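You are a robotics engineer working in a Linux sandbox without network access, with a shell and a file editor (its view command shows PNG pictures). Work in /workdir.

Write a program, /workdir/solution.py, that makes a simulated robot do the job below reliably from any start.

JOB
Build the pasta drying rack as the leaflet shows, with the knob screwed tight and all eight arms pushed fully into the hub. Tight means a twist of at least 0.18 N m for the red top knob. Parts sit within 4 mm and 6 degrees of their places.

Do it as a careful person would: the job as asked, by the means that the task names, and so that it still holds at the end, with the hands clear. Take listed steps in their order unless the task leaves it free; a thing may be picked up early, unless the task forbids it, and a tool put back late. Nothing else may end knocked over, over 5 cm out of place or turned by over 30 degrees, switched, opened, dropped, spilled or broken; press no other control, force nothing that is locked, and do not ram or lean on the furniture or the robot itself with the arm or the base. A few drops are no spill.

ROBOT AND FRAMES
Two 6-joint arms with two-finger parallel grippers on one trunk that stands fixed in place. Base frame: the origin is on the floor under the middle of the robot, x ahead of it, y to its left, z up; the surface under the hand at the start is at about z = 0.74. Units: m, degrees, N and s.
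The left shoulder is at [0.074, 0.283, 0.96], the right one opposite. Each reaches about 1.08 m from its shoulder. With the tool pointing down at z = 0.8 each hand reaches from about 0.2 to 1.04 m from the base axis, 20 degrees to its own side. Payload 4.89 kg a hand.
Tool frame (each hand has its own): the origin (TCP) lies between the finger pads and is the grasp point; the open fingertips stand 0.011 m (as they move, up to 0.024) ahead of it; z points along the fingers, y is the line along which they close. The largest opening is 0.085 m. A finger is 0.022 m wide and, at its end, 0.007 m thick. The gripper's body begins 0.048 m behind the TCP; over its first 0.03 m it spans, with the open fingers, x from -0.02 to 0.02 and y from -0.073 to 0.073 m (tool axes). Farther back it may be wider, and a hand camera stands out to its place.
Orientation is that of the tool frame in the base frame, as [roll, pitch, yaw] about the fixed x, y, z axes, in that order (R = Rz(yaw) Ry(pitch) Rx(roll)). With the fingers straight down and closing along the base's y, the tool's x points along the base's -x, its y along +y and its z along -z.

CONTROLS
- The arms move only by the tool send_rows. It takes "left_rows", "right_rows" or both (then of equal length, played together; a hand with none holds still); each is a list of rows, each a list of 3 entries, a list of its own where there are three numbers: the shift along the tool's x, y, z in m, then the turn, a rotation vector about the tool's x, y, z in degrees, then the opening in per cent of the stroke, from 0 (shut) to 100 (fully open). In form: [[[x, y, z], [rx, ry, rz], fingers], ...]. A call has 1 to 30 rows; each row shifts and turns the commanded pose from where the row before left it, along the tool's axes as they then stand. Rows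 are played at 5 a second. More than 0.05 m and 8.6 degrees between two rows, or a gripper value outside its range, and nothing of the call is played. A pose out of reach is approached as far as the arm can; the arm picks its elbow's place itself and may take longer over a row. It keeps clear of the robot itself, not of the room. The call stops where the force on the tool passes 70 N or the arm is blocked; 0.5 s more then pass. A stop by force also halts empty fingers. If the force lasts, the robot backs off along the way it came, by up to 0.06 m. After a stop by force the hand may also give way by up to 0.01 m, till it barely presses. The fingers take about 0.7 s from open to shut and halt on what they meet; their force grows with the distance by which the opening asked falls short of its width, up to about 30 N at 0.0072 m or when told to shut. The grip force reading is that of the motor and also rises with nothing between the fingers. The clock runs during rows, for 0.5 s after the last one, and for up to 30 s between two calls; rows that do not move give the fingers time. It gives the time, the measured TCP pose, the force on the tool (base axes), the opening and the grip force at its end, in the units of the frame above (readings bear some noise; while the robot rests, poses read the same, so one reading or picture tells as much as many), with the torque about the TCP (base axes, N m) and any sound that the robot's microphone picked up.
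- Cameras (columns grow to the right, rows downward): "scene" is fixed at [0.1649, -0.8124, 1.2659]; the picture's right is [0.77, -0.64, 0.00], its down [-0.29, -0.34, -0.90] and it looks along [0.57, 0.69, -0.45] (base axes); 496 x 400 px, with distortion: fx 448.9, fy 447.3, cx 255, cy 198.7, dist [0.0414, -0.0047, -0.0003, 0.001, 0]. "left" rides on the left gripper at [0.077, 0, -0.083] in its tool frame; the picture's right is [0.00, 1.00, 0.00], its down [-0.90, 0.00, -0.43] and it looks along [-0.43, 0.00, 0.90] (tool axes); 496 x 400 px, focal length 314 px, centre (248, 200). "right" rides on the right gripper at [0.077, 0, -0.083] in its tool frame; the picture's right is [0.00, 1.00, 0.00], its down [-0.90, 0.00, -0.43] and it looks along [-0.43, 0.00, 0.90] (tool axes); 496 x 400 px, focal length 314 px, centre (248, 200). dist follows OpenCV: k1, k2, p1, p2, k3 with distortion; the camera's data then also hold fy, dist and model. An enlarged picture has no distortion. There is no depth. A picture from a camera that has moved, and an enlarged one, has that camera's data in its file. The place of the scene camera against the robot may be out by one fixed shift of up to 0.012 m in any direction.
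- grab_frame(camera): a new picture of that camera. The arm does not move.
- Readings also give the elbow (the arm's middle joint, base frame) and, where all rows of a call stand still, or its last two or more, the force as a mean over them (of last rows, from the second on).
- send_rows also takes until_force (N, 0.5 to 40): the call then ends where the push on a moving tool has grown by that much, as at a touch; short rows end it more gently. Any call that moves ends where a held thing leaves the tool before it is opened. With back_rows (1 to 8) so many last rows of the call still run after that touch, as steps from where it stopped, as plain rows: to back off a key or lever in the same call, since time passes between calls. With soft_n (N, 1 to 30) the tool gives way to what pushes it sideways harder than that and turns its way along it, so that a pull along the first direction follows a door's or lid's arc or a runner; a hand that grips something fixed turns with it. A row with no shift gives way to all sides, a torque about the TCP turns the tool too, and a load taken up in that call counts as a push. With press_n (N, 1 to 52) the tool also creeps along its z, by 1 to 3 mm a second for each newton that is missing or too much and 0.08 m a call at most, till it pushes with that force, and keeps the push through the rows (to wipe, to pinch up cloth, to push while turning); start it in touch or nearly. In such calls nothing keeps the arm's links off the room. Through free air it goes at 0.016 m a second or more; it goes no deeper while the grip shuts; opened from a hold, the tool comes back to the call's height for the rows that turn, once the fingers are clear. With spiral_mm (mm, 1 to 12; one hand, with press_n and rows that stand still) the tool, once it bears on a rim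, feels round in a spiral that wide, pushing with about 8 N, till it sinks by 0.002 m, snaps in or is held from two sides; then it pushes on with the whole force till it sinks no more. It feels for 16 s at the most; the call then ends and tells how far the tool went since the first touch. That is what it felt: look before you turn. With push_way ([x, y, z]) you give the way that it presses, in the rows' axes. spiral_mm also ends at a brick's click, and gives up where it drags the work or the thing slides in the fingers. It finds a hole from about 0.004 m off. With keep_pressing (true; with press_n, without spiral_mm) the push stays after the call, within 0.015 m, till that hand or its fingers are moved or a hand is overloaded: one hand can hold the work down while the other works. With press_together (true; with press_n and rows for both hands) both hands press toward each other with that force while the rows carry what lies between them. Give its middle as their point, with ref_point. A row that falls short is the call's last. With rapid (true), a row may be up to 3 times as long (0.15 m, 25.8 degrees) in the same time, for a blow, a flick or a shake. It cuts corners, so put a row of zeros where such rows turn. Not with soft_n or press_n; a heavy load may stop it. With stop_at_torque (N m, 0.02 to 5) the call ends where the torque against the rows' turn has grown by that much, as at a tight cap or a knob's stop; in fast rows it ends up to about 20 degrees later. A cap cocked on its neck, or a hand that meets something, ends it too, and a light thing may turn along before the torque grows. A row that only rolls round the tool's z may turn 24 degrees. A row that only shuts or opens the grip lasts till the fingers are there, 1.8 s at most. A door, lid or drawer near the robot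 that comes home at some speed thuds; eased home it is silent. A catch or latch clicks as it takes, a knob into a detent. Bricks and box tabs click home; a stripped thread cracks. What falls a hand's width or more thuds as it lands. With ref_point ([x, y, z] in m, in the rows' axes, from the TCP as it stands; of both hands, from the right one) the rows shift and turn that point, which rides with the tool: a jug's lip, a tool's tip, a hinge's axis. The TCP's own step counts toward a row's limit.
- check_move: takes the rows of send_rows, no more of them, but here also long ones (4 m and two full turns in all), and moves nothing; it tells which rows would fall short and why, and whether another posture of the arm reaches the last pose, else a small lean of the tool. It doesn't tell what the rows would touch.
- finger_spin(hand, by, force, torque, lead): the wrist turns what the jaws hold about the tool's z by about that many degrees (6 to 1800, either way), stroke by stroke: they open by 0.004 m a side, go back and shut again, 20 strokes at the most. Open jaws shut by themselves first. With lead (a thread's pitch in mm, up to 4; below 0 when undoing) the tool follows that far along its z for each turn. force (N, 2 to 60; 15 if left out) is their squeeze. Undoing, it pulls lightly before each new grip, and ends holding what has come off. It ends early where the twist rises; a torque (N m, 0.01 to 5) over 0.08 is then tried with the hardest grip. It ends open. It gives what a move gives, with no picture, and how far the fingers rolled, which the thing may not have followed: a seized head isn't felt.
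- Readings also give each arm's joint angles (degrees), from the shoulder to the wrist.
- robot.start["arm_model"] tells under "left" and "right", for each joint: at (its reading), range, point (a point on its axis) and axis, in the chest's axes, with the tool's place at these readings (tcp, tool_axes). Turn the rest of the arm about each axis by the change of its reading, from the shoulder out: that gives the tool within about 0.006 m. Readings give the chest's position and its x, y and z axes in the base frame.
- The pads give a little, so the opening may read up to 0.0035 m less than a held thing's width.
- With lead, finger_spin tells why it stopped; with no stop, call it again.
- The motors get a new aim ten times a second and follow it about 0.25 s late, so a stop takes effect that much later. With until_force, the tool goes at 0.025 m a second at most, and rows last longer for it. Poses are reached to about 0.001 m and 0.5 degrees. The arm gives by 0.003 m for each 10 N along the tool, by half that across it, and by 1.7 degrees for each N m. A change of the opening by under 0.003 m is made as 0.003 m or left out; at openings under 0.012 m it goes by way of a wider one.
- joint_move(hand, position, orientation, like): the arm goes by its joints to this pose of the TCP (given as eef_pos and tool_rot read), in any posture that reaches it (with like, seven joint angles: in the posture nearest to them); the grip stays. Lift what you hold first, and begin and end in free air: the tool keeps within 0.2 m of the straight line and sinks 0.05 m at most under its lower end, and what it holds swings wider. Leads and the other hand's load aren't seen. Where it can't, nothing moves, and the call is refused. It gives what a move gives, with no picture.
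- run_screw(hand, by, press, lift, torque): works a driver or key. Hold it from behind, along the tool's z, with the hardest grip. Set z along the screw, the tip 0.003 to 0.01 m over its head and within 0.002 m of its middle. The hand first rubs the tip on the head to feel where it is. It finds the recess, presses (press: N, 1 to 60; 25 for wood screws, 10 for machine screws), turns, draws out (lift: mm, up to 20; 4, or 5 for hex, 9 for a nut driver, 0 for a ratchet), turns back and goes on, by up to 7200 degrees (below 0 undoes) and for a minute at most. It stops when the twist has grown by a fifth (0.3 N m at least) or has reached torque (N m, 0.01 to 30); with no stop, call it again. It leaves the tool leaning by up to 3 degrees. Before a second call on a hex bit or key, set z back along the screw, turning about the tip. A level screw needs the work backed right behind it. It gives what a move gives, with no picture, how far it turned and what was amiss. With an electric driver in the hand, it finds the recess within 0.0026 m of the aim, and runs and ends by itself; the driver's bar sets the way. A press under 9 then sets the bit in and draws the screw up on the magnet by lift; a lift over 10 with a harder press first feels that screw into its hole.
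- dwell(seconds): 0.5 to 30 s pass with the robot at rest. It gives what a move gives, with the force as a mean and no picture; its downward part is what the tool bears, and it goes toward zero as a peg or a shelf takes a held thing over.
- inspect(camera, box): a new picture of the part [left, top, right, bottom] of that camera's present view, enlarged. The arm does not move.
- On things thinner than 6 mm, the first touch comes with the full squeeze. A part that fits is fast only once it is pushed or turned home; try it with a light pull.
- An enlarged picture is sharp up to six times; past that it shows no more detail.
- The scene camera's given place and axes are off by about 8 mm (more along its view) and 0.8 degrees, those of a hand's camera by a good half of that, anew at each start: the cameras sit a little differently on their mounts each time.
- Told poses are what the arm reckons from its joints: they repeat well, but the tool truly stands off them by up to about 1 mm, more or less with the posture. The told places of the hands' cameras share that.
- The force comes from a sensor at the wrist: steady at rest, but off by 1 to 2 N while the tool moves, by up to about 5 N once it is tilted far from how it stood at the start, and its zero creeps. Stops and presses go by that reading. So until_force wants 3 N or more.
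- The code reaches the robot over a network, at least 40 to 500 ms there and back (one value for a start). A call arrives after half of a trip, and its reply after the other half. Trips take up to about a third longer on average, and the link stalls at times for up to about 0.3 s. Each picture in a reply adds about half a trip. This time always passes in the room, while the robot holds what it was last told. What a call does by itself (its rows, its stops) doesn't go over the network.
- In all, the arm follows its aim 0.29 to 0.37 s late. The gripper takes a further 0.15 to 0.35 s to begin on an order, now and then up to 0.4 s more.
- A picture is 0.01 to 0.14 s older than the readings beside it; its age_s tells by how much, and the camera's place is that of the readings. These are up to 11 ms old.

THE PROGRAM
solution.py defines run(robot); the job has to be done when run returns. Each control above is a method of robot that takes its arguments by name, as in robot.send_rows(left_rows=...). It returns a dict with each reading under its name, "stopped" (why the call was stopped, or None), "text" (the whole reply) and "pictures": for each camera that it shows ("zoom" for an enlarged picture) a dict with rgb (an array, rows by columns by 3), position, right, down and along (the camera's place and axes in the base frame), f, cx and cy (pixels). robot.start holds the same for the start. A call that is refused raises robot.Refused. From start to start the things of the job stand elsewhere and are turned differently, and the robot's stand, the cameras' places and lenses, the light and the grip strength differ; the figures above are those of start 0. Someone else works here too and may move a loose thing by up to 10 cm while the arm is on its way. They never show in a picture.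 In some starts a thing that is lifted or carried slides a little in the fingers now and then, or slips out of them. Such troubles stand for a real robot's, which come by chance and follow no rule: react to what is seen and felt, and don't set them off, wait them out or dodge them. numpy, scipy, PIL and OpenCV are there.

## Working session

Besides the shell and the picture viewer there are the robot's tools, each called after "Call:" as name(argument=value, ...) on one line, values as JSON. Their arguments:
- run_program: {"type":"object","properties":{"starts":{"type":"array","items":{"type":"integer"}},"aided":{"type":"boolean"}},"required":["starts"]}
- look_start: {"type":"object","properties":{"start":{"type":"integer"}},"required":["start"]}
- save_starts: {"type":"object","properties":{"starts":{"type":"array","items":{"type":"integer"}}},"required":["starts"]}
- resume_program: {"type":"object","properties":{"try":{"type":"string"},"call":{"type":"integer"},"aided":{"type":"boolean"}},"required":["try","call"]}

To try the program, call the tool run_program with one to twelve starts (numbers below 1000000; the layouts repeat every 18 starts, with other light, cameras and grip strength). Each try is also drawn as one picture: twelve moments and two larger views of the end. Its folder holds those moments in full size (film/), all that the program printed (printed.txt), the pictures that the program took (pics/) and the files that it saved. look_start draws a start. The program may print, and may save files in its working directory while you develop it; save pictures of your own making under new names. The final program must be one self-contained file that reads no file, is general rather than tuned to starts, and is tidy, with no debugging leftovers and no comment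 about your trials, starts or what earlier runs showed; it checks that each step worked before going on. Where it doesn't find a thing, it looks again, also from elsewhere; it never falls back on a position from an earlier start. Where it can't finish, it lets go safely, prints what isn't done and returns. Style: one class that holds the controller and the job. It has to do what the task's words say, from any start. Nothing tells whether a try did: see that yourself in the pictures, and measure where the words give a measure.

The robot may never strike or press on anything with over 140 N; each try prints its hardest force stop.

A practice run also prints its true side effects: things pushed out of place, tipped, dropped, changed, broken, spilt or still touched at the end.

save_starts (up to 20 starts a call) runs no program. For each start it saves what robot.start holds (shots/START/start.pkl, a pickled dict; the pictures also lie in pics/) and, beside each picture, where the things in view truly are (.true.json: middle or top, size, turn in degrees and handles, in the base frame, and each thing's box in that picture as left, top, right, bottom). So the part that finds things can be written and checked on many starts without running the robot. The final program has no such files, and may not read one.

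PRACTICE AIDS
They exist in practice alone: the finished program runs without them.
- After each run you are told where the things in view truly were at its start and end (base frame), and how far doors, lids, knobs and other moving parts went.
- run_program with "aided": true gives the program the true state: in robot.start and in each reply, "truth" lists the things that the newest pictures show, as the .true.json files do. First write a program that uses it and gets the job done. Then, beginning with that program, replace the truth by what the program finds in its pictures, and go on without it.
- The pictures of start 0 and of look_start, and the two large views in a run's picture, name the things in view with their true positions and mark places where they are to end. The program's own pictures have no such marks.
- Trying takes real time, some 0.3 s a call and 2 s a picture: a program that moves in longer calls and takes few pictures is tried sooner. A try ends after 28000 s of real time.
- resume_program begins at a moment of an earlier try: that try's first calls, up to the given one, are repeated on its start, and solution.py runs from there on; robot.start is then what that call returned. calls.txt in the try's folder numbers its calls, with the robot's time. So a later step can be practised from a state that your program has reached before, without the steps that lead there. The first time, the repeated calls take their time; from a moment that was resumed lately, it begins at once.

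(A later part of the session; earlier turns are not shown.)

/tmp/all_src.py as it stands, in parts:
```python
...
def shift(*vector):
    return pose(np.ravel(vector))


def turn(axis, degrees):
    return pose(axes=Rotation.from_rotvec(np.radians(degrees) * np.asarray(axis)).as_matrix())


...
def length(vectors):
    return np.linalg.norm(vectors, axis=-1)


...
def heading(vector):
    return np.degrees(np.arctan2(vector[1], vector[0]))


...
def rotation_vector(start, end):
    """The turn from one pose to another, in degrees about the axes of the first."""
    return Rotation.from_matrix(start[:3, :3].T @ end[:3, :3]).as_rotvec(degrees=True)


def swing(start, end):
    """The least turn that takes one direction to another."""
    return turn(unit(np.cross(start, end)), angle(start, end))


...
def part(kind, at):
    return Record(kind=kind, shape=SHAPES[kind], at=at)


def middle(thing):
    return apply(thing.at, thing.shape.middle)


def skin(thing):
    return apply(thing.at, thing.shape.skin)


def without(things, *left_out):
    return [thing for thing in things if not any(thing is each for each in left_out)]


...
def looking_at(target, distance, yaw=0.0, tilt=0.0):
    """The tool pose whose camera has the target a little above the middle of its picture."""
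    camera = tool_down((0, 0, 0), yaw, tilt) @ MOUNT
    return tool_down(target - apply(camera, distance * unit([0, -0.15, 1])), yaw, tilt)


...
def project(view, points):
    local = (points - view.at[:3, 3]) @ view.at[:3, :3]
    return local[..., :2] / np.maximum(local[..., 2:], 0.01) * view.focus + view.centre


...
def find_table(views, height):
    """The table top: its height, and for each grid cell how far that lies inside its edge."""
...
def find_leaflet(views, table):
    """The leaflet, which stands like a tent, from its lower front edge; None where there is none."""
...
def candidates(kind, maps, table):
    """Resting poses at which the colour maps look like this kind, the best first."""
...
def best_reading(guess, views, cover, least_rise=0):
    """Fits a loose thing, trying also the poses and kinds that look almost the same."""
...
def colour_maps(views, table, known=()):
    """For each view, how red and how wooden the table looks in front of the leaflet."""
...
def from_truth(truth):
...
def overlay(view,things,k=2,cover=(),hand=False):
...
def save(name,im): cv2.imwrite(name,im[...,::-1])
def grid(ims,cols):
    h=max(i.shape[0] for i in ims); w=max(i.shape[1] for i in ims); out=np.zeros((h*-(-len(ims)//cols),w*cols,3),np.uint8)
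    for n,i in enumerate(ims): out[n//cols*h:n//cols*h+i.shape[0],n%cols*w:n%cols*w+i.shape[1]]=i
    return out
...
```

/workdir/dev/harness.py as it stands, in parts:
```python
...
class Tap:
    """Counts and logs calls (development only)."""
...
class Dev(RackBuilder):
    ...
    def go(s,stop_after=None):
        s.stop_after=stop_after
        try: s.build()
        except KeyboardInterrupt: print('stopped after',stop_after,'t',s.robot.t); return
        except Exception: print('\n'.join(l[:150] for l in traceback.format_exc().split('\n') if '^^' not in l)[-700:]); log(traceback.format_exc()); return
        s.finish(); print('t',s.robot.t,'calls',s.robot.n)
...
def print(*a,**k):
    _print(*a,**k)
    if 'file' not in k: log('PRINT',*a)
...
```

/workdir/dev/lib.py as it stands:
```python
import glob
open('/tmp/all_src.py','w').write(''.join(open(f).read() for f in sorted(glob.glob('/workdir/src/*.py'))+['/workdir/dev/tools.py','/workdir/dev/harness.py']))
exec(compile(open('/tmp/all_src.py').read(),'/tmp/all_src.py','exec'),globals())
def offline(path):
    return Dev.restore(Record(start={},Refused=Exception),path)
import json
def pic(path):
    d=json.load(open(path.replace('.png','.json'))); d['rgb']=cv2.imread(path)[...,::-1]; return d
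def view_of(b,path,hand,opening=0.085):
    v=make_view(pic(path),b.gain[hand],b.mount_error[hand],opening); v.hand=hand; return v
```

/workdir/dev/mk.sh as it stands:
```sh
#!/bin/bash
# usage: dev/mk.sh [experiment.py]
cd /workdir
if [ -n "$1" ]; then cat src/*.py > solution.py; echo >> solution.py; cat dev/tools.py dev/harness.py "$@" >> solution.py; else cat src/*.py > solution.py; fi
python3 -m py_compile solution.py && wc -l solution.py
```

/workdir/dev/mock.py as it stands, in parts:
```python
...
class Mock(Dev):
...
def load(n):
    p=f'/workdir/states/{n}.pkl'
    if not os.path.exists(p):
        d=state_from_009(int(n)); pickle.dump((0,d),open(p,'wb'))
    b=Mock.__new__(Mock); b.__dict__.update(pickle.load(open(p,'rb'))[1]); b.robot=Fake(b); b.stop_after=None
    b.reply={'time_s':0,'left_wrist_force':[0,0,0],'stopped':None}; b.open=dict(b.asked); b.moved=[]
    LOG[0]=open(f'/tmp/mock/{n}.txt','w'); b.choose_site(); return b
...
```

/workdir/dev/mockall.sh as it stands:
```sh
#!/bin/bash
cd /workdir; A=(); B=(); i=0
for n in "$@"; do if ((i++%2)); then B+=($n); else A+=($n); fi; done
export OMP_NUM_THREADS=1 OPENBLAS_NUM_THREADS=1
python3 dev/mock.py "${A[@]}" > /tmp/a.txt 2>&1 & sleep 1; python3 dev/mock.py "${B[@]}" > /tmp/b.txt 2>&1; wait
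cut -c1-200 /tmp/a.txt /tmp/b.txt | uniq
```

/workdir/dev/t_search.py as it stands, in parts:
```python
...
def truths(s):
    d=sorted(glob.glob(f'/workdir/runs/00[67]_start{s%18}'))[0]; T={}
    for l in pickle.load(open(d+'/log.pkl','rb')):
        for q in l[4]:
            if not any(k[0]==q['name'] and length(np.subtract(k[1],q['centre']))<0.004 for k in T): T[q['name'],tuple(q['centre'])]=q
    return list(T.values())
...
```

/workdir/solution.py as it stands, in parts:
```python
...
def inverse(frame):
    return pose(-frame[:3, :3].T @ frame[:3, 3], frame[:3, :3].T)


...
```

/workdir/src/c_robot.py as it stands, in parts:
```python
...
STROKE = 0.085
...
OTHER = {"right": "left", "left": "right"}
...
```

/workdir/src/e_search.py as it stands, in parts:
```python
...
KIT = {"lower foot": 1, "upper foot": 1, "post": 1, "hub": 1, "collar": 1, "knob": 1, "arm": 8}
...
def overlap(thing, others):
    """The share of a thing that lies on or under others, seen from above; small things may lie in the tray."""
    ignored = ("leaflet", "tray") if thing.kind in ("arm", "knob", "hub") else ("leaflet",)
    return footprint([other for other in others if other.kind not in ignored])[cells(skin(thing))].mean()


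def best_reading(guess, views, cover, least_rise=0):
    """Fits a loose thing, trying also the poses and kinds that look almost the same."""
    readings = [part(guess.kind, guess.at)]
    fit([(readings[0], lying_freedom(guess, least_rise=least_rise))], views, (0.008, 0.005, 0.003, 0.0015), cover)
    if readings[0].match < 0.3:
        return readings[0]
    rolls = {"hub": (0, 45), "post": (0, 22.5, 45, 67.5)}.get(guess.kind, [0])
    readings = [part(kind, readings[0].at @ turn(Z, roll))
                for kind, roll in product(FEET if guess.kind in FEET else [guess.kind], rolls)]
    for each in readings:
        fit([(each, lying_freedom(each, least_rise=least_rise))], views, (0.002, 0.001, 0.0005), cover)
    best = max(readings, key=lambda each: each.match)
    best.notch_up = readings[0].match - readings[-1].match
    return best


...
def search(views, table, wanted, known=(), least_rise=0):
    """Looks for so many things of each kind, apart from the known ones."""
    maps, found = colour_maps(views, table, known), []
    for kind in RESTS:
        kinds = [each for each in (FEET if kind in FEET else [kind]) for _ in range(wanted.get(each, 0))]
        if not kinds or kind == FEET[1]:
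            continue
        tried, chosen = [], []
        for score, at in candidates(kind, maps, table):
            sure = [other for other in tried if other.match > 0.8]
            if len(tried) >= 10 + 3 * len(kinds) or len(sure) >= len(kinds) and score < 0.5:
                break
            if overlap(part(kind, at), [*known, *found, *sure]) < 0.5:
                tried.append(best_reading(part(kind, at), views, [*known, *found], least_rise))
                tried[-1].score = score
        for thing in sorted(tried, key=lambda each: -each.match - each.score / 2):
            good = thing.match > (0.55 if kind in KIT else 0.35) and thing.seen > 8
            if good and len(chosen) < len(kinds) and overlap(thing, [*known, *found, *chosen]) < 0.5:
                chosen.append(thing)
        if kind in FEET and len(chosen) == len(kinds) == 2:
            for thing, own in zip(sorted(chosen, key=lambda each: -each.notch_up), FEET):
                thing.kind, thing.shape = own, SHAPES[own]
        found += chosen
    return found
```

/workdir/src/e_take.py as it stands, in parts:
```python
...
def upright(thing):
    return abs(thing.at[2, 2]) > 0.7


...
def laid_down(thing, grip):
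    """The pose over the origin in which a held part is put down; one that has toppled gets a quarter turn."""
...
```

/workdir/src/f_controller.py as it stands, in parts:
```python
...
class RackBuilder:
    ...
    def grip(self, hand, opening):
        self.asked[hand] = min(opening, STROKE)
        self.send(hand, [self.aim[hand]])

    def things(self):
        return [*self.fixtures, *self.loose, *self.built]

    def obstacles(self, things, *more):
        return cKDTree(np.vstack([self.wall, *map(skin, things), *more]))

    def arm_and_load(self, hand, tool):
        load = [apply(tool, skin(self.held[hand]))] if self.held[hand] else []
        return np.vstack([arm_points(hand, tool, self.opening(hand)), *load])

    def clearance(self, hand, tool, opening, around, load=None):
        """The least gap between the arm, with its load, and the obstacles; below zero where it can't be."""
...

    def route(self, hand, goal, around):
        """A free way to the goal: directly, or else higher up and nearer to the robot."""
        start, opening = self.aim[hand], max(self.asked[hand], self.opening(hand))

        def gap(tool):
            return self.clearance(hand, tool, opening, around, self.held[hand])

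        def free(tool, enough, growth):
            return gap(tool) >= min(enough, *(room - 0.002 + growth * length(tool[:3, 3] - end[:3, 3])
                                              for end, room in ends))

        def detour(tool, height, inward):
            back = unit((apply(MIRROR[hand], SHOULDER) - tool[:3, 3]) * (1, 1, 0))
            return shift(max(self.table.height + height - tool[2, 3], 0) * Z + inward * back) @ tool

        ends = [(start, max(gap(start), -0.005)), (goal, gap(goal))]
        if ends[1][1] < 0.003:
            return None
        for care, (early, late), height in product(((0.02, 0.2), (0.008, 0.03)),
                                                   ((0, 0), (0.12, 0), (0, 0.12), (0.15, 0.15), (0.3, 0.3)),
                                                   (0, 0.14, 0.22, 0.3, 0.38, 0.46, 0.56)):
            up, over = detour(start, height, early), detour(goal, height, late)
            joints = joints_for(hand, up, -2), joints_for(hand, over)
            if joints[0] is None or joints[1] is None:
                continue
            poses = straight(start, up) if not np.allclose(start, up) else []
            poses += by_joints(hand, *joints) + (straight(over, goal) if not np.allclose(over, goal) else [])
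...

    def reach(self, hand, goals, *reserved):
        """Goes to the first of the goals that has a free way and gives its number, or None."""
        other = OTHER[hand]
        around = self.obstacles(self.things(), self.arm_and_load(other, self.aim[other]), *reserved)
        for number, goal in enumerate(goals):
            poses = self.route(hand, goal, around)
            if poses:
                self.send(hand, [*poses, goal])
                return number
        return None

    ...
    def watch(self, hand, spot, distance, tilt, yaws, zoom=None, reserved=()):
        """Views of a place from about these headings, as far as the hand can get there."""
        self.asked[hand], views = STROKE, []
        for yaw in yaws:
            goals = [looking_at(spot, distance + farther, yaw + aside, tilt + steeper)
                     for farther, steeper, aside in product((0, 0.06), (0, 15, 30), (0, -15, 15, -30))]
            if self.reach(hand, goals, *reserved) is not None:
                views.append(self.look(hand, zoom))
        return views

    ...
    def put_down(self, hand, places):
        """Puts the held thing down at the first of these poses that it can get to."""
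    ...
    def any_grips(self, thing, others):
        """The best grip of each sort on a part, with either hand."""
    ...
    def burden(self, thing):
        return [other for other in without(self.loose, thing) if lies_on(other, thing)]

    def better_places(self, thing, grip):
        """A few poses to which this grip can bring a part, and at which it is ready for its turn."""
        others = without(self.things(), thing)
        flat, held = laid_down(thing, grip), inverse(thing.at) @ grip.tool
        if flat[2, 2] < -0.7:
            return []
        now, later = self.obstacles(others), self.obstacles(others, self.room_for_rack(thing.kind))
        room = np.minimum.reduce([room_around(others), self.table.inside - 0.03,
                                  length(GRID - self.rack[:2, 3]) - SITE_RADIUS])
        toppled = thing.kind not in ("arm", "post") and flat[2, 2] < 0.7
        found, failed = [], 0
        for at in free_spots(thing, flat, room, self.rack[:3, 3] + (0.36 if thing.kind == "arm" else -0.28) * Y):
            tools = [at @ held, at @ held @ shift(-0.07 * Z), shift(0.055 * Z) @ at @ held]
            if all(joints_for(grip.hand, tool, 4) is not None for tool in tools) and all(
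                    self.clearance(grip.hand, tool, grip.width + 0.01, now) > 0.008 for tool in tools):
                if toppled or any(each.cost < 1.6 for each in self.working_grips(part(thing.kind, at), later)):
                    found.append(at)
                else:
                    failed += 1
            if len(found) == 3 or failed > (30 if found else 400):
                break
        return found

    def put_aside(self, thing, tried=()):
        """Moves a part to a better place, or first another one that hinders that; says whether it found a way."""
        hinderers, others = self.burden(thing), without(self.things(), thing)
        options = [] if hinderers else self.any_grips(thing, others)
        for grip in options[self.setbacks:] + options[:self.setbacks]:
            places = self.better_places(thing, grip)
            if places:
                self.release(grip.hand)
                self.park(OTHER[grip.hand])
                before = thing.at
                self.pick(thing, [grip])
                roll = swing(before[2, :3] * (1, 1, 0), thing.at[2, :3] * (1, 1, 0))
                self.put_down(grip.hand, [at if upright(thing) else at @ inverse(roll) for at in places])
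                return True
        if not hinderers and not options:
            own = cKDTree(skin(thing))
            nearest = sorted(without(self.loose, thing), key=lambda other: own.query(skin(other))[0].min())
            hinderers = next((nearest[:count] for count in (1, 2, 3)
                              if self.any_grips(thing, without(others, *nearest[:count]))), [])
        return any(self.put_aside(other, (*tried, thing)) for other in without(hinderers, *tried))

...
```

```bash
cd /workdir; python3 - <<'EOF'
p='src/f_controller.py'; s=open(p).read()
s=s.replace('''                roll = swing(before[2, :3] * (1, 1, 0), thing.at[2, :3] * (1, 1, 0))
                self.put_down(grip.hand, [at if upright(thing) else at @ inverse(roll) for at in places])
''','''                self.put_down(grip.hand, [at @ turn(Z, rotation_vector(before, thing.at)[2]) for at in places])
''')
open(p,'w').write(s)
EOF
cat > /tmp/d3.py <<'EOF'
import sys; sys.path.insert(0,'/workdir/dev')
from mock import *
os.chdir('/tmp/mock')
b=load(17)
t=min(b.loose,key=lambda t:length(middle(t)[:2]-(0.58,-0.023))); print(t.kind,middle(t),t.at[:3,2],skin(t)[:,2].min(),b.burden(t))
print([(round(skin(t)[:,2].min(),4),round(t.at[2,2],3)) for t in b.loose if t.kind=='arm'])
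o=b.any_grips(t,without(b.things(),t)); print([(g.hand,g.tilt,g.lean) for g in o])
for g in o[:3]: print(len(b.better_places(t,g)), laid_down(t,g).round(3))
import t_search
print([ (q['name'],q['centre']) for q in t_search.truths(23) if 'foot' in q['name'] or 'collar' in q['name']])
# watch
b=load(19)
ow=Mock.watch
def watch(s,h,spot,d,tilt,yaws,zoom=None,reserved=()):
    if tilt==-30:
      for name,around in (('things',s.obstacles(s.things())),('arm',cKDTree(s.arm_and_load('right',s.aim['right']))),('res',cKDTree(np.vstack(reserved)))):
        for yaw in yaws: print(name,yaw,[round(1000*s.clearance(h,looking_at(spot,d+f,yaw+a,tilt+st),STROKE,around)) for f,st,a in product((0,0.06),(0,15,30),(0,-30))])
      print(fmt(s.aim['right']))
    return ow(s,h,spot,d,tilt,yaws,zoom,reserved)
Mock.watch=watch; b.go('post')
EOF
python3 /tmp/d3.py
```

```text
arm [ 0.57971751 -0.02280297  0.75117311] [ 0.1987371  -0.97984371  0.02024508] 0.7444966044380112 []
[(np.float64(0.7414), np.float64(-0.008)), (np.float64(0.7445), np.float64(0.02)), (np.float64(0.74), np.float64(0.037)), (np.float64(0.7413), np.float64(0.007)), (np.float64(0.7547), np.float64(0.003)), (np.float64(0.7548), np.float64(0.002)), (np.float64(0.7546), np.float64(-0.002)), (np.float64(0.7543), np.float64(-0.005))]
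[('left', 0, 0), ('right', 0, 0), ('right', 0, 0), ('left', 0, 0), ('left', 20, 0), ('left', -20, 0), ('right', 20, 0), ('right', -20, 0), ('right', 20, 0), ('right', -20, 0), ('left', 20, 0), ('left', -20, 0), ('left', -33, 0), ('left', 35, 0), ('right', 35, 0), ('right', -33, 0), ('right', 35, 0), ('right', -33, 0), ('left', -33, 0), ('left', 35, 0), ('right', 57, 0), ('right', 57, 0), ('left', 57, 0)]
0 [[ 0.005  0.98   0.199 -0.014]
 [-0.023  0.199 -0.98   0.069]
 [-1.     0.     0.023  0.005]
 [ 0.     0.     0.     1.   ]]
0 [[ 0.005  0.98   0.199 -0.014]
 [-0.023  0.199 -0.98   0.069]
 [-1.     0.     0.023  0.005]
 [ 0.     0.     0.     1.   ]]
0 [[ 0.005  0.98   0.199 -0.014]
 [-0.023  0.199 -0.98   0.069]
 [-1.     0.     0.023  0.005]
 [ 0.     0.     0.     1.   ]]
[('lower rack foot', [0.75, -0.147, 0.754]), ('upper rack foot', [0.925, -0.496, 0.754]), ('wooden collar', [0.854, -0.123, 0.746])]
things -10 [151, 151, 166, 166, 171, 171, 192, 192, 217, 217, 229, 229]
things -100 [151, 151, 166, 166, 171, 171, 192, 192, 217, 217, 229, 229]
arm -10 [-40, -15, -41, -39, -41, -37, -19, -5, -33, -33, -32, -32]
arm -100 [-20, -19, -41, -36, -37, -40, -1, -3, -36, -34, -32, -33]
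res -10 [-33, -21, -37, -39, -41, -46, -20, -9, -31, -30, -34, -34]
res -100 [-20, -22, -41, -35, -45, -42, -1, -4, -35, -32, -36, -36]
[ 647.2 -107.8  816.2] [ 114.   -139.11   -0.78]
   watch -30 (-10, -100) 0
things -10 [178, 178, 193, 193, 199, 199, 219, 219, 244, 244, 256, 256]
things -100 [178, 178, 193, 193, 199, 199, 219, 219, 244, 244, 256, 256]
arm -10 [-2, 22, -14, -14, -33, -33, 27, 72, 11, 11, -6, -9]
arm -100 [22, 22, -14, -14, -33, -33, 73, 59, 11, 11, -7, -8]
res -10 [8, 27, -5, -6, -10, -10, 48, 71, 21, 36, -4, -4]
res -100 [34, 22, -5, -5, -10, -10, 71, 71, 36, 37, -4, -4]
[ 642.4 -157.2  901.5] [-100.99   85.28   55.98]
stopped after post t 224.8
```

```bash
cd /workdir; python3 - <<'EOF'
p='src/f_controller.py'; s=open(p).read()
s=s.replace("tools = [at @ held, at @ held @ shift(-0.07 * Z), shift(0.055 * Z) @ at @ held]","tools = [shift(0.006 * Z) @ at @ held, at @ held @ shift(-0.07 * Z), shift(0.055 * Z) @ at @ held]")
s=s.replace('''        if ends[1][1] < 0.003:
            return None
''','')
s=s.replace('''    def reach(self, hand, goals, *reserved):
        """Goes to the first of the goals that has a free way and gives its number, or None."""
        other = OTHER[hand]
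        around = self.obstacles(self.things(), self.arm_and_load(other, self.aim[other]), *reserved)
        for number, goal in enumerate(goals):
            poses = self.route(hand, goal, around)
''','''    def reach(self, hand, goals, *reserved, margin=0.003):
        """Goes to the first of the goals that has a free way and gives its number, or None."""
        other = OTHER[hand]
        around = self.obstacles(self.things(), self.arm_and_load(other, self.aim[other]), *reserved)
        for number, goal in enumerate(goals):
            poses = self.route(hand, goal, around, margin)
''')
s=s.replace("def route(self, hand, goal, around):","def route(self, hand, goal, around, margin):")
s=s.replace('''(goal, gap(goal))]
''','''(goal, gap(goal))]
        if ends[1][1] < margin:
            return None
''')
s=s.replace('''                     for farther, steeper, aside in product((0, 0.06), (0, 15, 30), (0, -15, 15, -30))]
            if self.reach(hand, goals, *reserved) is not None:''','''                     for steeper, farther, aside in product((0, -12, 15, 30), (0, 0.06, 0.12), (0, -15, 15, -30))]
            if self.reach(hand, goals, *reserved, margin=0.018) is not None:''')
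open(p,'w').write(s)
EOF
python3 dev/t_search.py 23 22 | cut -c1-300
```

```text
23 6.7s 14 [4.5 3.5 9.6] ['MISS upper foot [0.925, -0.496, 0.754]', 'MISS collar [0.854, -0.123, 0.746]'] a0.77/0.6 [0.21]
22 5.2s 16 [1.6 1.2 5.6] []  [-0.26, 0.16]
```

View /workdir/m.png

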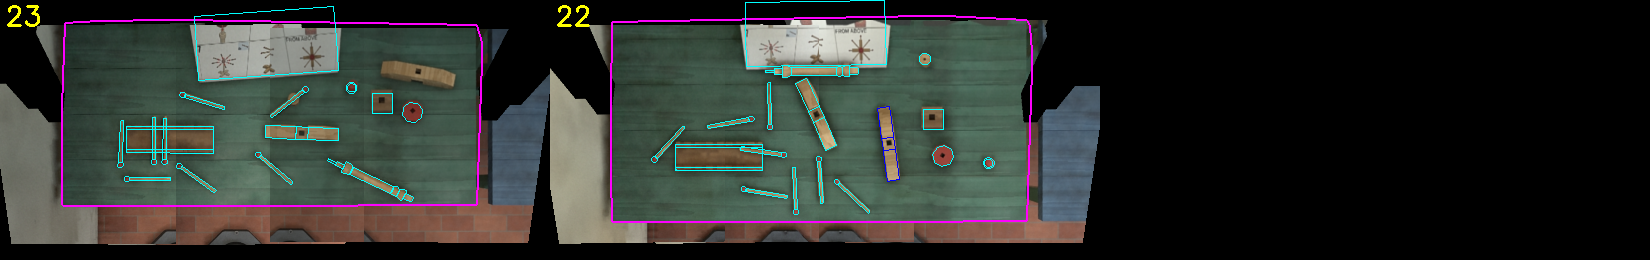

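```bash
cd /workdir; cat > /tmp/d4.py <<'EOF'
import sys; sys.path.insert(0,'/workdir/dev')
from lib import *
import t_search
A=t_search.load(23); V=A['left'][:2]+A['right'][:2]
table=find_table(V,0.74); leaf=find_leaflet(V,table); maps=colour_maps(V,table,[leaf])
ims=[]
T=[q for q in t_search.truths(23) if 'upper' in q['name']]; print(T)
for sc,at in candidates('lower foot',maps,table)[:12]:
    r=best_reading(part('lower foot',at),V,[leaf]); print(round(sc,2),at[:2,3].round(3),round(heading(at[:3,0])),r.kind,round(r.match,2),r.seen,middle(r).round(3))
t=from_truth(T)[0]
for v in V[2:]:
    im=overlay(v,[t],4); u=(project(v,middle(t))*4).astype(int); ims.append(im[max(u[1]-200,0):u[1]+200,max(u[0]-350,0):u[0]+350])
save('m.png',grid(ims,2))
EOF
python3 /tmp/d4.py
```

```text
[{'name': 'upper rack foot', 'centre': [0.925, -0.496, 0.754], 'size': [0.036, 0.22, 0.028], 'yaw': -10.0, 'tilt': 0, 'foot_top_z': [0.74, 0.768]}]
0.86 [ 0.751 -0.149] 90 lower foot 0.86 357 [ 0.749 -0.147  0.755]
0.7 [ 0.751 -0.146] 90 lower foot 0.86 357 [ 0.749 -0.147  0.755]
0.62 [ 0.748 -0.17 ] 90 upper foot 0.51 348 [ 0.749 -0.166  0.753]
0.59 [ 0.61  -0.353] 65 lower foot 0.09 300 [ 0.61  -0.355  0.754]
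0.59 [ 0.931 -0.497] 80 lower foot 0.49 145 [ 0.93  -0.497  0.754]
0.54 [ 0.601 -0.377] 65 lower foot 0.26 290 [ 0.605 -0.38   0.754]
0.42 [ 0.565 -0.44 ] 60 lower foot 0.08 274 [ 0.567 -0.44   0.754]
0.41 [ 0.517 -0.179] 90 lower foot 0.39 372 [ 0.513 -0.181  0.754]
0.41 [ 0.52  -0.179] 90 lower foot 0.39 372 [ 0.513 -0.181  0.754]
0.39 [0.517 0.112] 90 lower foot 0.39 368 [0.513 0.112 0.754]
0.39 [0.52  0.112] 90 lower foot 0.39 367 [0.513 0.108 0.754]
0.38 [ 0.517 -0.158] 90 lower foot 0.38 375 [ 0.513 -0.161  0.754]
```

View /workdir/m.png

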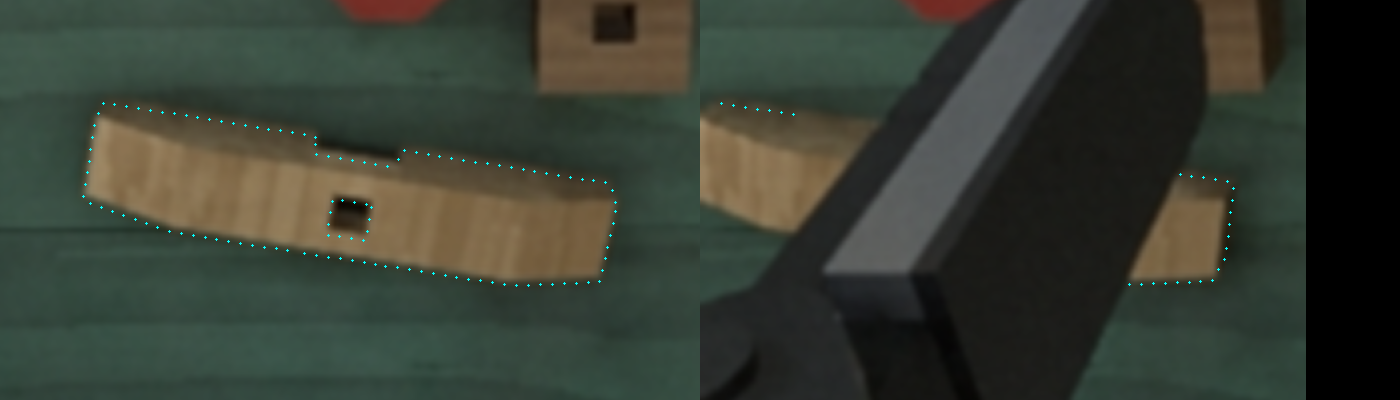

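```bash
cd /workdir; sed -i 's/fit(\[(each, lying_freedom(each, least_rise=least_rise))\], views, (0.002, 0.001, 0.0005), cover)/fit([(each, lying_freedom(each, least_rise=least_rise))], views, (0.005, 0.002, 0.001, 0.0005), cover)/' src/e_search.py; cat > /tmp/d4.py <<'EOF'
import sys; sys.path.insert(0,'/workdir/dev')
from lib import *
import t_search
ims=[]
for n in (23,29):
    A=t_search.load(n); V=A['left'][:2]+A['right'][:2]
    table=find_table(V,0.74); leaf=find_leaflet(V,table); maps=colour_maps(V,table,[leaf])
    F=search(V,table,dict(KIT,tray=1,block=1,collar=0),[leaf]); print(len(F))
    T=[q for q in t_search.truths(n) if 'collar' in q['name']]; t=from_truth(T)[0]; print(middle(t))
    for sc,at in candidates('collar',maps,table):
        if overlap(part('collar',at),F)<0.7:
            r=best_reading(part('collar',at),V,[leaf,*F]); print(round(sc,2),at[:2,3].round(3),round(overlap(part('collar',at),F),2),round(r.match,2),r.seen,middle(r).round(3))
    for v in V[1:]:
        im=overlay(v,[t],6,cover=F); u=(project(v,middle(t))*6).astype(int); ims.append(im[max(u[1]-150,0):max(u[1]+150,1),max(u[0]-150,0):max(u[0]+150,1)])
save('m.png',grid(ims,6))
EOF
python3 /tmp/d4.py | head -40
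```

```text
14
[ 0.854 -0.123  0.746]
0.58 [ 0.85  -0.122] 0.5 0.83 41 [ 0.852 -0.123  0.745]
0.57 [ 0.853 -0.128] 0.48 0.8 41 [ 0.852 -0.123  0.745]
0.52 [ 0.946 -0.401] 0.0 0.36 50 [ 0.948 -0.404  0.746]
0.48 [ 0.913 -0.59 ] 0.0 0.23 39 [ 0.914 -0.59   0.746]
0.45 [ 0.901 -0.587] 0.0 0.28 43 [ 0.903 -0.589  0.746]
0.45 [0.517 0.019] 0.0 0.14 93 [0.515 0.019 0.746]
0.45 [ 0.946 -0.404] 0.0 0.37 51 [ 0.948 -0.404  0.746]
0.43 [ 0.517 -0.272] 0.0 0.14 95 [ 0.515 -0.272  0.746]
0.38 [ 0.517 -0.158] 0.0 0.17 102 [ 0.515 -0.158  0.746]
0.37 [ 0.94 -0.47] 0.0 0.37 27 [ 0.942 -0.472  0.746]
0.37 [ 0.931 -0.521] 0.0 0.33 27 [ 0.932 -0.521  0.746]
0.37 [0.517 0.076] 0.0 0.15 99 [0.515 0.076 0.746]
0.37 [ 0.517 -0.098] 0.0 0.11 70 [ 0.516 -0.099  0.746]
0.35 [ 0.526 -0.68 ] 0.0 0.09 33 [ 0.522 -0.679  0.746]
0.35 [ 0.52  -0.527] 0.0 0.08 62 [ 0.517 -0.527  0.746]
0.34 [0.517 0.217] 0.0 0.17 64 [0.515 0.216 0.746]
0.34 [ 0.52  -0.635] 0.0 0.24 33 [ 0.521 -0.636  0.746]
0.34 [ 0.928 -0.542] 0.0 0.25 28 [ 0.928 -0.541  0.746]
0.33 [0.517 0.277] 0.0 0.15 65 [0.515 0.278 0.746]
0.33 [0.517 0.04 ] 0.0 0.15 100 [0.515 0.04  0.746]
0.33 [ 0.949 -0.428] 0.0 0.25 36 [ 0.949 -0.427  0.746]
0.33 [ 0.943 -0.452] 0.0 0.3 27 [ 0.944 -0.453  0.746]
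0.33 [ 0.52  -0.458] 0.0 0.09 67 [ 0.519 -0.457  0.746]
0.32 [0.517 0.259] 0.0 0.12 64 [0.515 0.259 0.746]
0.32 [0.517 0.244] 0.0 0.08 64 [0.517 0.245 0.746]
0.32 [0.517 0.1  ] 0.0 0.18 99 [0.514 0.103 0.746]
0.32 [ 0.517 -0.224] 0.0 0.13 101 [ 0.515 -0.223  0.746]
0.32 [0.517 0.073] 0.0 0.14 99 [0.515 0.073 0.746]
0.31 [ 0.61  -0.098] 0.49 0.11 62 [ 0.607 -0.094  0.746]
0.31 [ 0.52 -0.32] 0.0 0.09 68 [ 0.519 -0.321  0.746]
0.31 [ 0.52  -0.497] 0.0 0.09 67 [ 0.52  -0.497  0.746]
0.31 [ 0.52  -0.494] 0.0 0.09 69 [ 0.517 -0.496  0.746]
0.3 [ 0.832 -0.092] 0.5 0.05 42 [ 0.831 -0.093  0.746]
0.3 [0.586 0.13 ] 0.49 0.1 89 [0.583 0.131 0.746]
0.3 [ 0.571 -0.683] 0.0 0.41 32 [ 0.568 -0.689  0.746]
0.3 [ 0.52 -0.44] 0.0 0.04 68 [ 0.518 -0.439  0.746]
0.3 [ 0.52  -0.263] 0.0 0.08 101 [ 0.518 -0.264  0.746]
0.3 [ 0.517 -0.245] 0.0 0.13 102 [ 0.515 -0.244  0.746]Exception ignored on flushing sys.stdout:
BrokenPipeError: [Errno 32] Broken pipe
```

View /workdir/m.png

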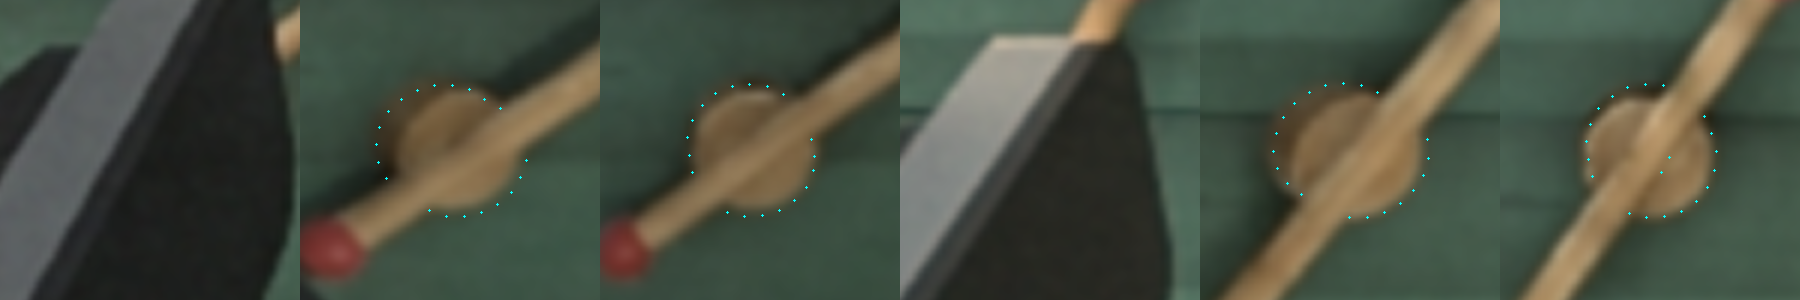

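```bash
cd /workdir; sed -i 's/\*sure\]) < 0.5:/*sure]) < 0.7:/; s/\*chosen\]) < 0.5:/*chosen]) < 0.7:/' src/e_search.py; python3 dev/t_search.py 0 19 21 22 23 25 27 29 31 17 | cut -c1-200; rm -f states/*; dev/mockall.sh 0 19 21 22 23 25 27 29 31 17; cat > dev/full.py <<'EOF'
def run(robot):
    Dev(Tap(robot)).go()
EOF
dev/mk.sh dev/full.py
```

```text
0 6.5s 16 [1.2 1.1 1. ] []  [-0.17, 0.17]
19 6.2s 16 [2.5 2.3 5.2] [] k0.77/0.9 [-0.12, 0.14]
21 5.7s 16 [1.8 1.  1.7] []  [0.17, -0.17]
22 6.0s 16 [1.6 1.2 5.7] []  [-0.26, 0.16]
23 6.8s 15 [4.5 3.4 9.7] ['MISS upper foot [0.925, -0.496, 0.754]'] a0.77/0.6 [0.21]
25 5.5s 16 [1.5 1.2 2.3] []  [-0.19, 0.2]
27 5.0s 16 [2.8 1.9 5. ] [] k0.78/0.9 [-0.2, 0.12]
29 6.0s 16 [1.2 1.  2.9] [] l0.75/0.9 [-0.24, 0.08]
31 5.3s 15 [1.9 1.1 2.4] []  [-0.14, 0.2]
17 5.2s 16 [1.4 1.1 5. ] ['leaf [3. 8.] -2/-91.0']  [0.12, -0.06]
== 0 [ 0.71 -0.11] left 0 t 795.1999999999988 calls 290
   moved post knob arm arm arm arm cpu 21
== 21 [ 0.66 -0.15] left 0 t 726.3999999999988 calls 256
   moved post upper foot collar cpu 16
== 23 [ 0.66 -0.09] Setback: no upper foot is to be seen.
left 14 t 62.79999999999999 calls 31
   moved arm arm arm arm arm cpu 39
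== 27 [ 0.68 -0.14] left 0 t 800.9999999999991 calls 289
   moved upper foot arm arm arm arm arm cpu 21
== 31 [ 0.7  -0.07] left 0 t 732.5999999999991 calls 258
   moved post arm arm cpu 15
== 19 [ 0.64 -0.14] left 0 t 808.7999999999989 calls 288
   moved knob arm arm arm arm arm cpu 24
== 22 [ 0.72 -0.18] left 0 t 825.7999999999992 calls 308
   moved post upper foot arm arm arm arm arm collar cpu 23
== 25 [ 0.71 -0.23] left 0 t 748.9999999999986 calls 268
   moved post upper foot lower foot arm cpu 15
== 29 [ 0.67 -0.13] left 0 t 722.3999999999991 calls 257
   moved arm arm collar cpu 21
== 17 [ 0.69 -0.07] left 0 t 674.3999999999988 calls 237
   moved arm cpu 16
1861 solution.py
```

Call:
run_program(starts=[0,38], aided=true)

```text
start 0: the program ran to its end; ended at 2087 s after 994 calls; force stops 0; side effects: none; picture: runs/022_start0/film.png
truly, at the start (base frame, m): lower rack foot middle [0.763, -0.024, 0.754], turned -92.0 degrees; upper rack foot middle [0.748, -0.51, 0.754], turned 85.0 degrees; turned rack post middle [0.908, -0.195, 0.757], turned 162.0 degrees; red rack hub middle [0.579, -0.216, 0.754], turned -94.0 degrees; wooden collar middle [0.687, -0.308, 0.746], turned 136.0 degrees; drying arm middle [0.725, 0.362, 0.761], turned 180.0 degrees; drying arm middle [0.772, 0.43, 0.746], turned -23.0 degrees; drying arm middle [0.578, 0.08, 0.746], turned -52.0 degrees; drying arm middle [0.891, 0.017, 0.746], turned -143.0 degrees; drying arm middle [0.725, 0.234, 0.761], turned 180.0 degrees; drying arm middle [0.666, -0.076, 0.746], turned -127.0 degrees; drying arm middle [0.661, 0.33, 0.757], turned -179.0 degrees; drying arm middle [0.725, 0.138, 0.761], turned 180.0 degrees; red top knob middle [0.752, -0.212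, 0.755], turned 79.0 degrees
truly, at the end (base frame, m): lower rack foot middle [0.715, -0.112, 0.754], turned -42.0 degrees; upper rack foot middle [0.715, -0.112, 0.754], turned 139.0 degrees; turned rack post middle [0.715, -0.112, 0.881], turned -132.0 degrees; red rack hub middle [0.716, -0.112, 0.982], turned -45.0 degrees; wooden collar middle [0.715, -0.112, 1.002], turned -83.0 degrees; drying arm middle [0.774, -0.052, 0.981], turned 46.0 degrees; drying arm middle [0.775, -0.17, 0.981], turned -44.0 degrees; drying arm middle [0.714, -0.028, 0.981], turned 91.0 degrees; drying arm middle [0.656, -0.053, 0.981], turned 136.0 degrees; drying arm middle [0.716, -0.195, 0.981], turned -90.0 degrees; drying arm middle [0.657, -0.171, 0.981], turned -134.0 degrees; drying arm middle [0.799, -0.111, 0.98], turned 1.0 degrees; drying arm middle [0.632, -0.112, 0.981], turned -180.0 degrees; red top knob middle [0.715, -0.112, 1.023], turned -155.0 degrees
Setback: stopped in row 3 (right hand): the held thing left the tool; the commanded pose is now the measured one.
Setback: the hub is not in the fingers as it should be.
Setback: the arm does not go into the hub.
Setback: the arm does not go into the hub.
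Setback: the arm does not go into the hub.
Setback: the arm does not go into the hub.
Setback: the arm does not go into the hub.
Setback: the arm does not go into the hub.
Setback: the arm does not go into the hub.
Setback: the arm does not go into the hub.
Setback: the arm does not go into the hub.
Setback: the arm does not go into the hub.
Setback: stopped in row 23 (left hand): the held thing left the tool; the commanded pose is now the measured one.
Setback: the arm does not go into the hub.
The rack is built.
t 2087.0 calls 994

start 38: the program ran to its end; ended at 1179 s after 512 calls; force stops 0; side effects: none; picture: runs/022_start38/film.png
truly, at the start (base frame, m): lower rack foot middle [0.735, -0.087, 0.754], turned -164.0 degrees; upper rack foot middle [0.534, -0.504, 0.754], turned 20.0 degrees; turned rack post middle [0.641, -0.343, 0.757], turned -1.0 degrees; red rack hub middle [0.747, -0.219, 0.754], turned 103.0 degrees; wooden collar middle [0.578, -0.216, 0.746], turned -41.0 degrees; drying arm middle [0.607, 0.455, 0.746], turned -61.0 degrees; drying arm middle [0.625, 0.33, 0.761], turned 180.0 degrees; drying arm middle [0.541, 0.042, 0.746], turned -112.0 degrees; drying arm middle [0.625, 0.266, 0.761], turned 180.0 degrees; drying arm middle [0.753, 0.067, 0.746], turned 68.0 degrees; drying arm middle [0.627, 0.137, 0.761], turned -180.0 degrees; drying arm middle [0.521, 0.357, 0.746], turned 93.0 degrees; drying arm middle [0.481, -0.168, 0.746], turned 67.0 degrees; red top knob middle [0.73, -0.316, 0.755], turned -170.0 degrees
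truly, at the end (base frame, m): lower rack foot middle [0.684, -0.072, 0.754], turned 136.0 degrees; upper rack foot middle [0.684, -0.072, 0.754], turned 136.0 degrees; turned rack post middle [0.684, -0.072, 0.881], turned 136.0 degrees; red rack hub middle [0.684, -0.072, 0.982], turned 135.0 degrees; wooden collar middle [0.683, -0.072, 1.002], turned -50.0 degrees; drying arm middle [0.607, 0.455, 0.746], turned -61.0 degrees; drying arm middle [0.625, 0.33, 0.761], turned 180.0 degrees; drying arm middle [0.742, -0.012, 0.981], turned 46.0 degrees; drying arm middle [0.625, 0.266, 0.761], turned 180.0 degrees; drying arm middle [0.512, 0.165, 0.746], turned 85.0 degrees; drying arm middle [0.825, 0.291, 0.747], turned 101.0 degrees; drying arm middle [0.754, 0.292, 0.746], turned 94.0 degrees; drying arm middle [0.515, 0.324, 0.746], turned 109.0 degrees
Setback: the lower foot is not between the fingers.
Setback: the arm does not go into the hub.
Setback: the arm does not go into the hub.
Setback: stopped in row 8 (left hand): the held thing left the tool; the commanded pose is now the measured one.
Setback: the arm does not go into the hub.
Setback: the arm does not go into the hub.
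Setback: the arm does not go into the hub.
Setback: the arm does not go into the hub.
Not done: push in arm 2, push in arm 3, push in arm 4, push in arm 5, push in arm 6, push in arm 7, push in arm 8.
t 1178.9 calls 512
```

```bash
cd /workdir/runs; grep -E "pushed|PRINT|judge|offer" 022_start0/log.txt | cut -c1-130 | head -90
```

```text
  [133] judge  upper foot:0.93/645 err[0.6 0.5 0.1] 0.4
  [154] judge  post:0.68/424 err[ 0.5  1.4 -0.8] 0.6
PRINT Setback: stopped in row 3 (right hand): the held thing left the tool; the commanded pose is now the measured one.
PRINT Setback: the hub is not in the fingers as it should be.
  [198] judge  hub:0.95/317 err[ 0.9  0.4 -0.3] 0.2
  [218] judge  collar:0.98/160 err[0.2 0.3 0.1] 0.1
  [238] judge  knob:0.67/160 err[ 0.7 -0.3 -1.2] -0.1
  [274] offer left arm:0.75/191 err[-0.8  0.7 -0.1]
  [276] pushed  -0.2 4.1 [ 0.8  1.1 -0.4]
  [281] judge  arm:0.67/184 err[ 0.5  0.3 -0.7] 0.2
  [295] offer left arm:0.80/209 err[-0.4  1.   0.2]
  [297] pushed  12.6 3.4 [ 1.8 -5.4 -0.7]
  [298] pushed  13.1 6.6 [ 0.8 -0.2 -0.2]
  [299] pushed  13.0 7.7 [ 0.2 -0.1 -0.2]
PRINT Setback: the arm does not go into the hub.
  [355] offer left arm:0.85/227 err[-0.7  0.8  0.4]
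  [357] pushed  9.1 2.7 [ 1.2 -5.2  0. ]
  [358] pushed  9.2 5.0 [0.8 1.6 0.8]
  [359] pushed  9.4 6.3 [2.6 0.2 1.3]
PRINT Setback: the arm does not go into the hub.
  [415] offer left arm:0.75/190 err[-1.   0.1 -0.5]
  [417] pushed  14.5 4.5 [-0.7 -0.2 -0.8]
  [418] pushed  14.9 5.6 [ 0.   0.4 -0.7]
  [419] pushed  14.7 7.3 [ 0.1  0.4 -0.9]
PRINT Setback: the arm does not go into the hub.
  [459] offer left arm:0.79/211 err[-0.7  0.2 -0.2]
  [461] pushed  15.5 4.5 [-1.2 -0.2 -0.3]
  [462] pushed  15.0 5.6 [-0.9  0.8 -0.4]
  [463] pushed  15.5 7.3 [-0.7  1.2 -0.4]
PRINT Setback: the arm does not go into the hub.
  [503] offer left arm:0.79/210 err[-1.   0.9  0.7]
  [505] pushed  -0.0 3.9 [-0.6  1.5 -0.3]
  [510] judge  arm:0.61/183 err[-0.3  0.6 -1.1] 0.3
  [524] offer left arm:0.84/208 err[-0.5  1.1 -0. ]
  [526] pushed  2.8 3.6 [ 2.1  0.2 -2.2]
  [531] judge  arm:0.68/186 err[-0.7 -0.5 -0.5] 0.1
  [545] offer left arm:0.83/214 err[-0.3  0.9 -0.1]
  [547] pushed  1.6 3.7 [ 1.6  0.6 -0.4]
  [552] judge  arm:0.66/185 err[-0.3  0.8 -0.7] 0.1
  [566] offer left arm:0.83/204 err[-1.1  0.7  0.6]
  [568] pushed  2.7 4.3 [-1.4  0.9  0.2]
  [573] judge  arm:0.64/187 err[ 0.3  0.6 -0.8] 0.3
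  [587] offer left arm:0.79/208 err[-0.6  0.8 -0.3]
  [589] pushed  14.2 2.0 [ 0.5 -5.4  0. ]
  [590] pushed  14.3 4.6 [-0.9  0.2  1.2]
  [591] pushed  14.1 5.4 [-0.7  1.   1.1]
PRINT Setback: the arm does not go into the hub.
  [631] offer left arm:0.79/209 err[ 0.   0.2 -0.6]
  [633] pushed  11.9 3.6 [ 0.8  0.1 -0.8]
  [634] pushed  12.2 5.2 [-0.1  0.7 -0.3]
  [635] pushed  12.3 6.3 [-0.7  0.2 -0.1]
PRINT Setback: the arm does not go into the hub.
  [675] offer left arm:0.82/223 err[-1.1  1.1 -0. ]
  [677] pushed  0.1 3.8 [ 1.3  0.1 -3. ]
  [682] judge  arm:0.64/184 err[-0.3  0.6 -0.7] 0.1
  [696] offer left arm:0.88/208 err[-1.   1.1  0.4]
  [698] pushed  7.1 4.2 [ 0.3  0.  -2.1]
  [699] pushed  7.1 5.7 [-0.8  0.9 -1.3]
  [700] pushed  7.2 6.9 [-0.1  0.5 -1.4]
PRINT Setback: the arm does not go into the hub.
  [740] offer left arm:0.87/226 err[-0.7  0.4  0.8]
  [742] pushed  -0.2 4.2 [ 0.3 -0.3 -1.2]
  [747] judge  arm:0.69/182 err[ 0.1  0.  -1.1] 0.1
  [761] offer left arm:0.80/209 err[-0.8  0.8 -0.4]
  [763] pushed  19.6 4.6 [-0.3  0.7 -0.2]
  [764] pushed  20.4 6.3 [-0.2  0.3 -0.5]
  [765] pushed  20.3 7.3 [-0.7  0.8 -0.6]
PRINT Setback: the arm does not go into the hub.
  [805] offer left arm:0.82/222 err[-0.3  1.1  0.7]
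  [807] pushed  12.8 4.3 [-0.1  1.4 -2.1]
  [808] pushed  13.1 6.1 [-0.3  0.7 -0.7]
  [809] pushed  13.2 7.4 [-0.7  0.  -1. ]
PRINT Setback: the arm does not go into the hub.
  [849] offer left arm:0.75/191 err[-1.  -0.2  0.2]
  [851] pushed  11.5 4.2 [ 1.1 -0.5 -1. ]
  [852] pushed  11.5 5.4 [ 2.3  0.1 -1. ]
  [853] pushed  11.6 6.7 [ 1.7  0.3 -0.9]
PRINT Setback: the arm does not go into the hub.
PRINT Setback: stopped in row 23 (left hand): the held thing left the tool; the commanded pose is now the measured one.
  [939] offer left arm:0.83/220 err[-1.3  0.3  0.5]
  [941] pushed  12.8 4.4 [ 0.2  0.6 -1.3]
  [942] pushed  13.1 6.1 [ 0.2  1.1 -0.7]
  [943] pushed  13.1 7.1 [ 0.7  1.2 -0.6]
PRINT Setback: the arm does not go into the hub.
  [983] offer left arm:0.73/183 err[-1.3  0.2  0.1]
  [985] pushed  -1.0 4.0 [ 0.9 -0.3 -0.3]
  [990] judge  arm:0.68/184 err[-1.1  0.6 -1.1] 0.6
PRINT The rack is built.
PRINT t 2087.0 calls 994
```

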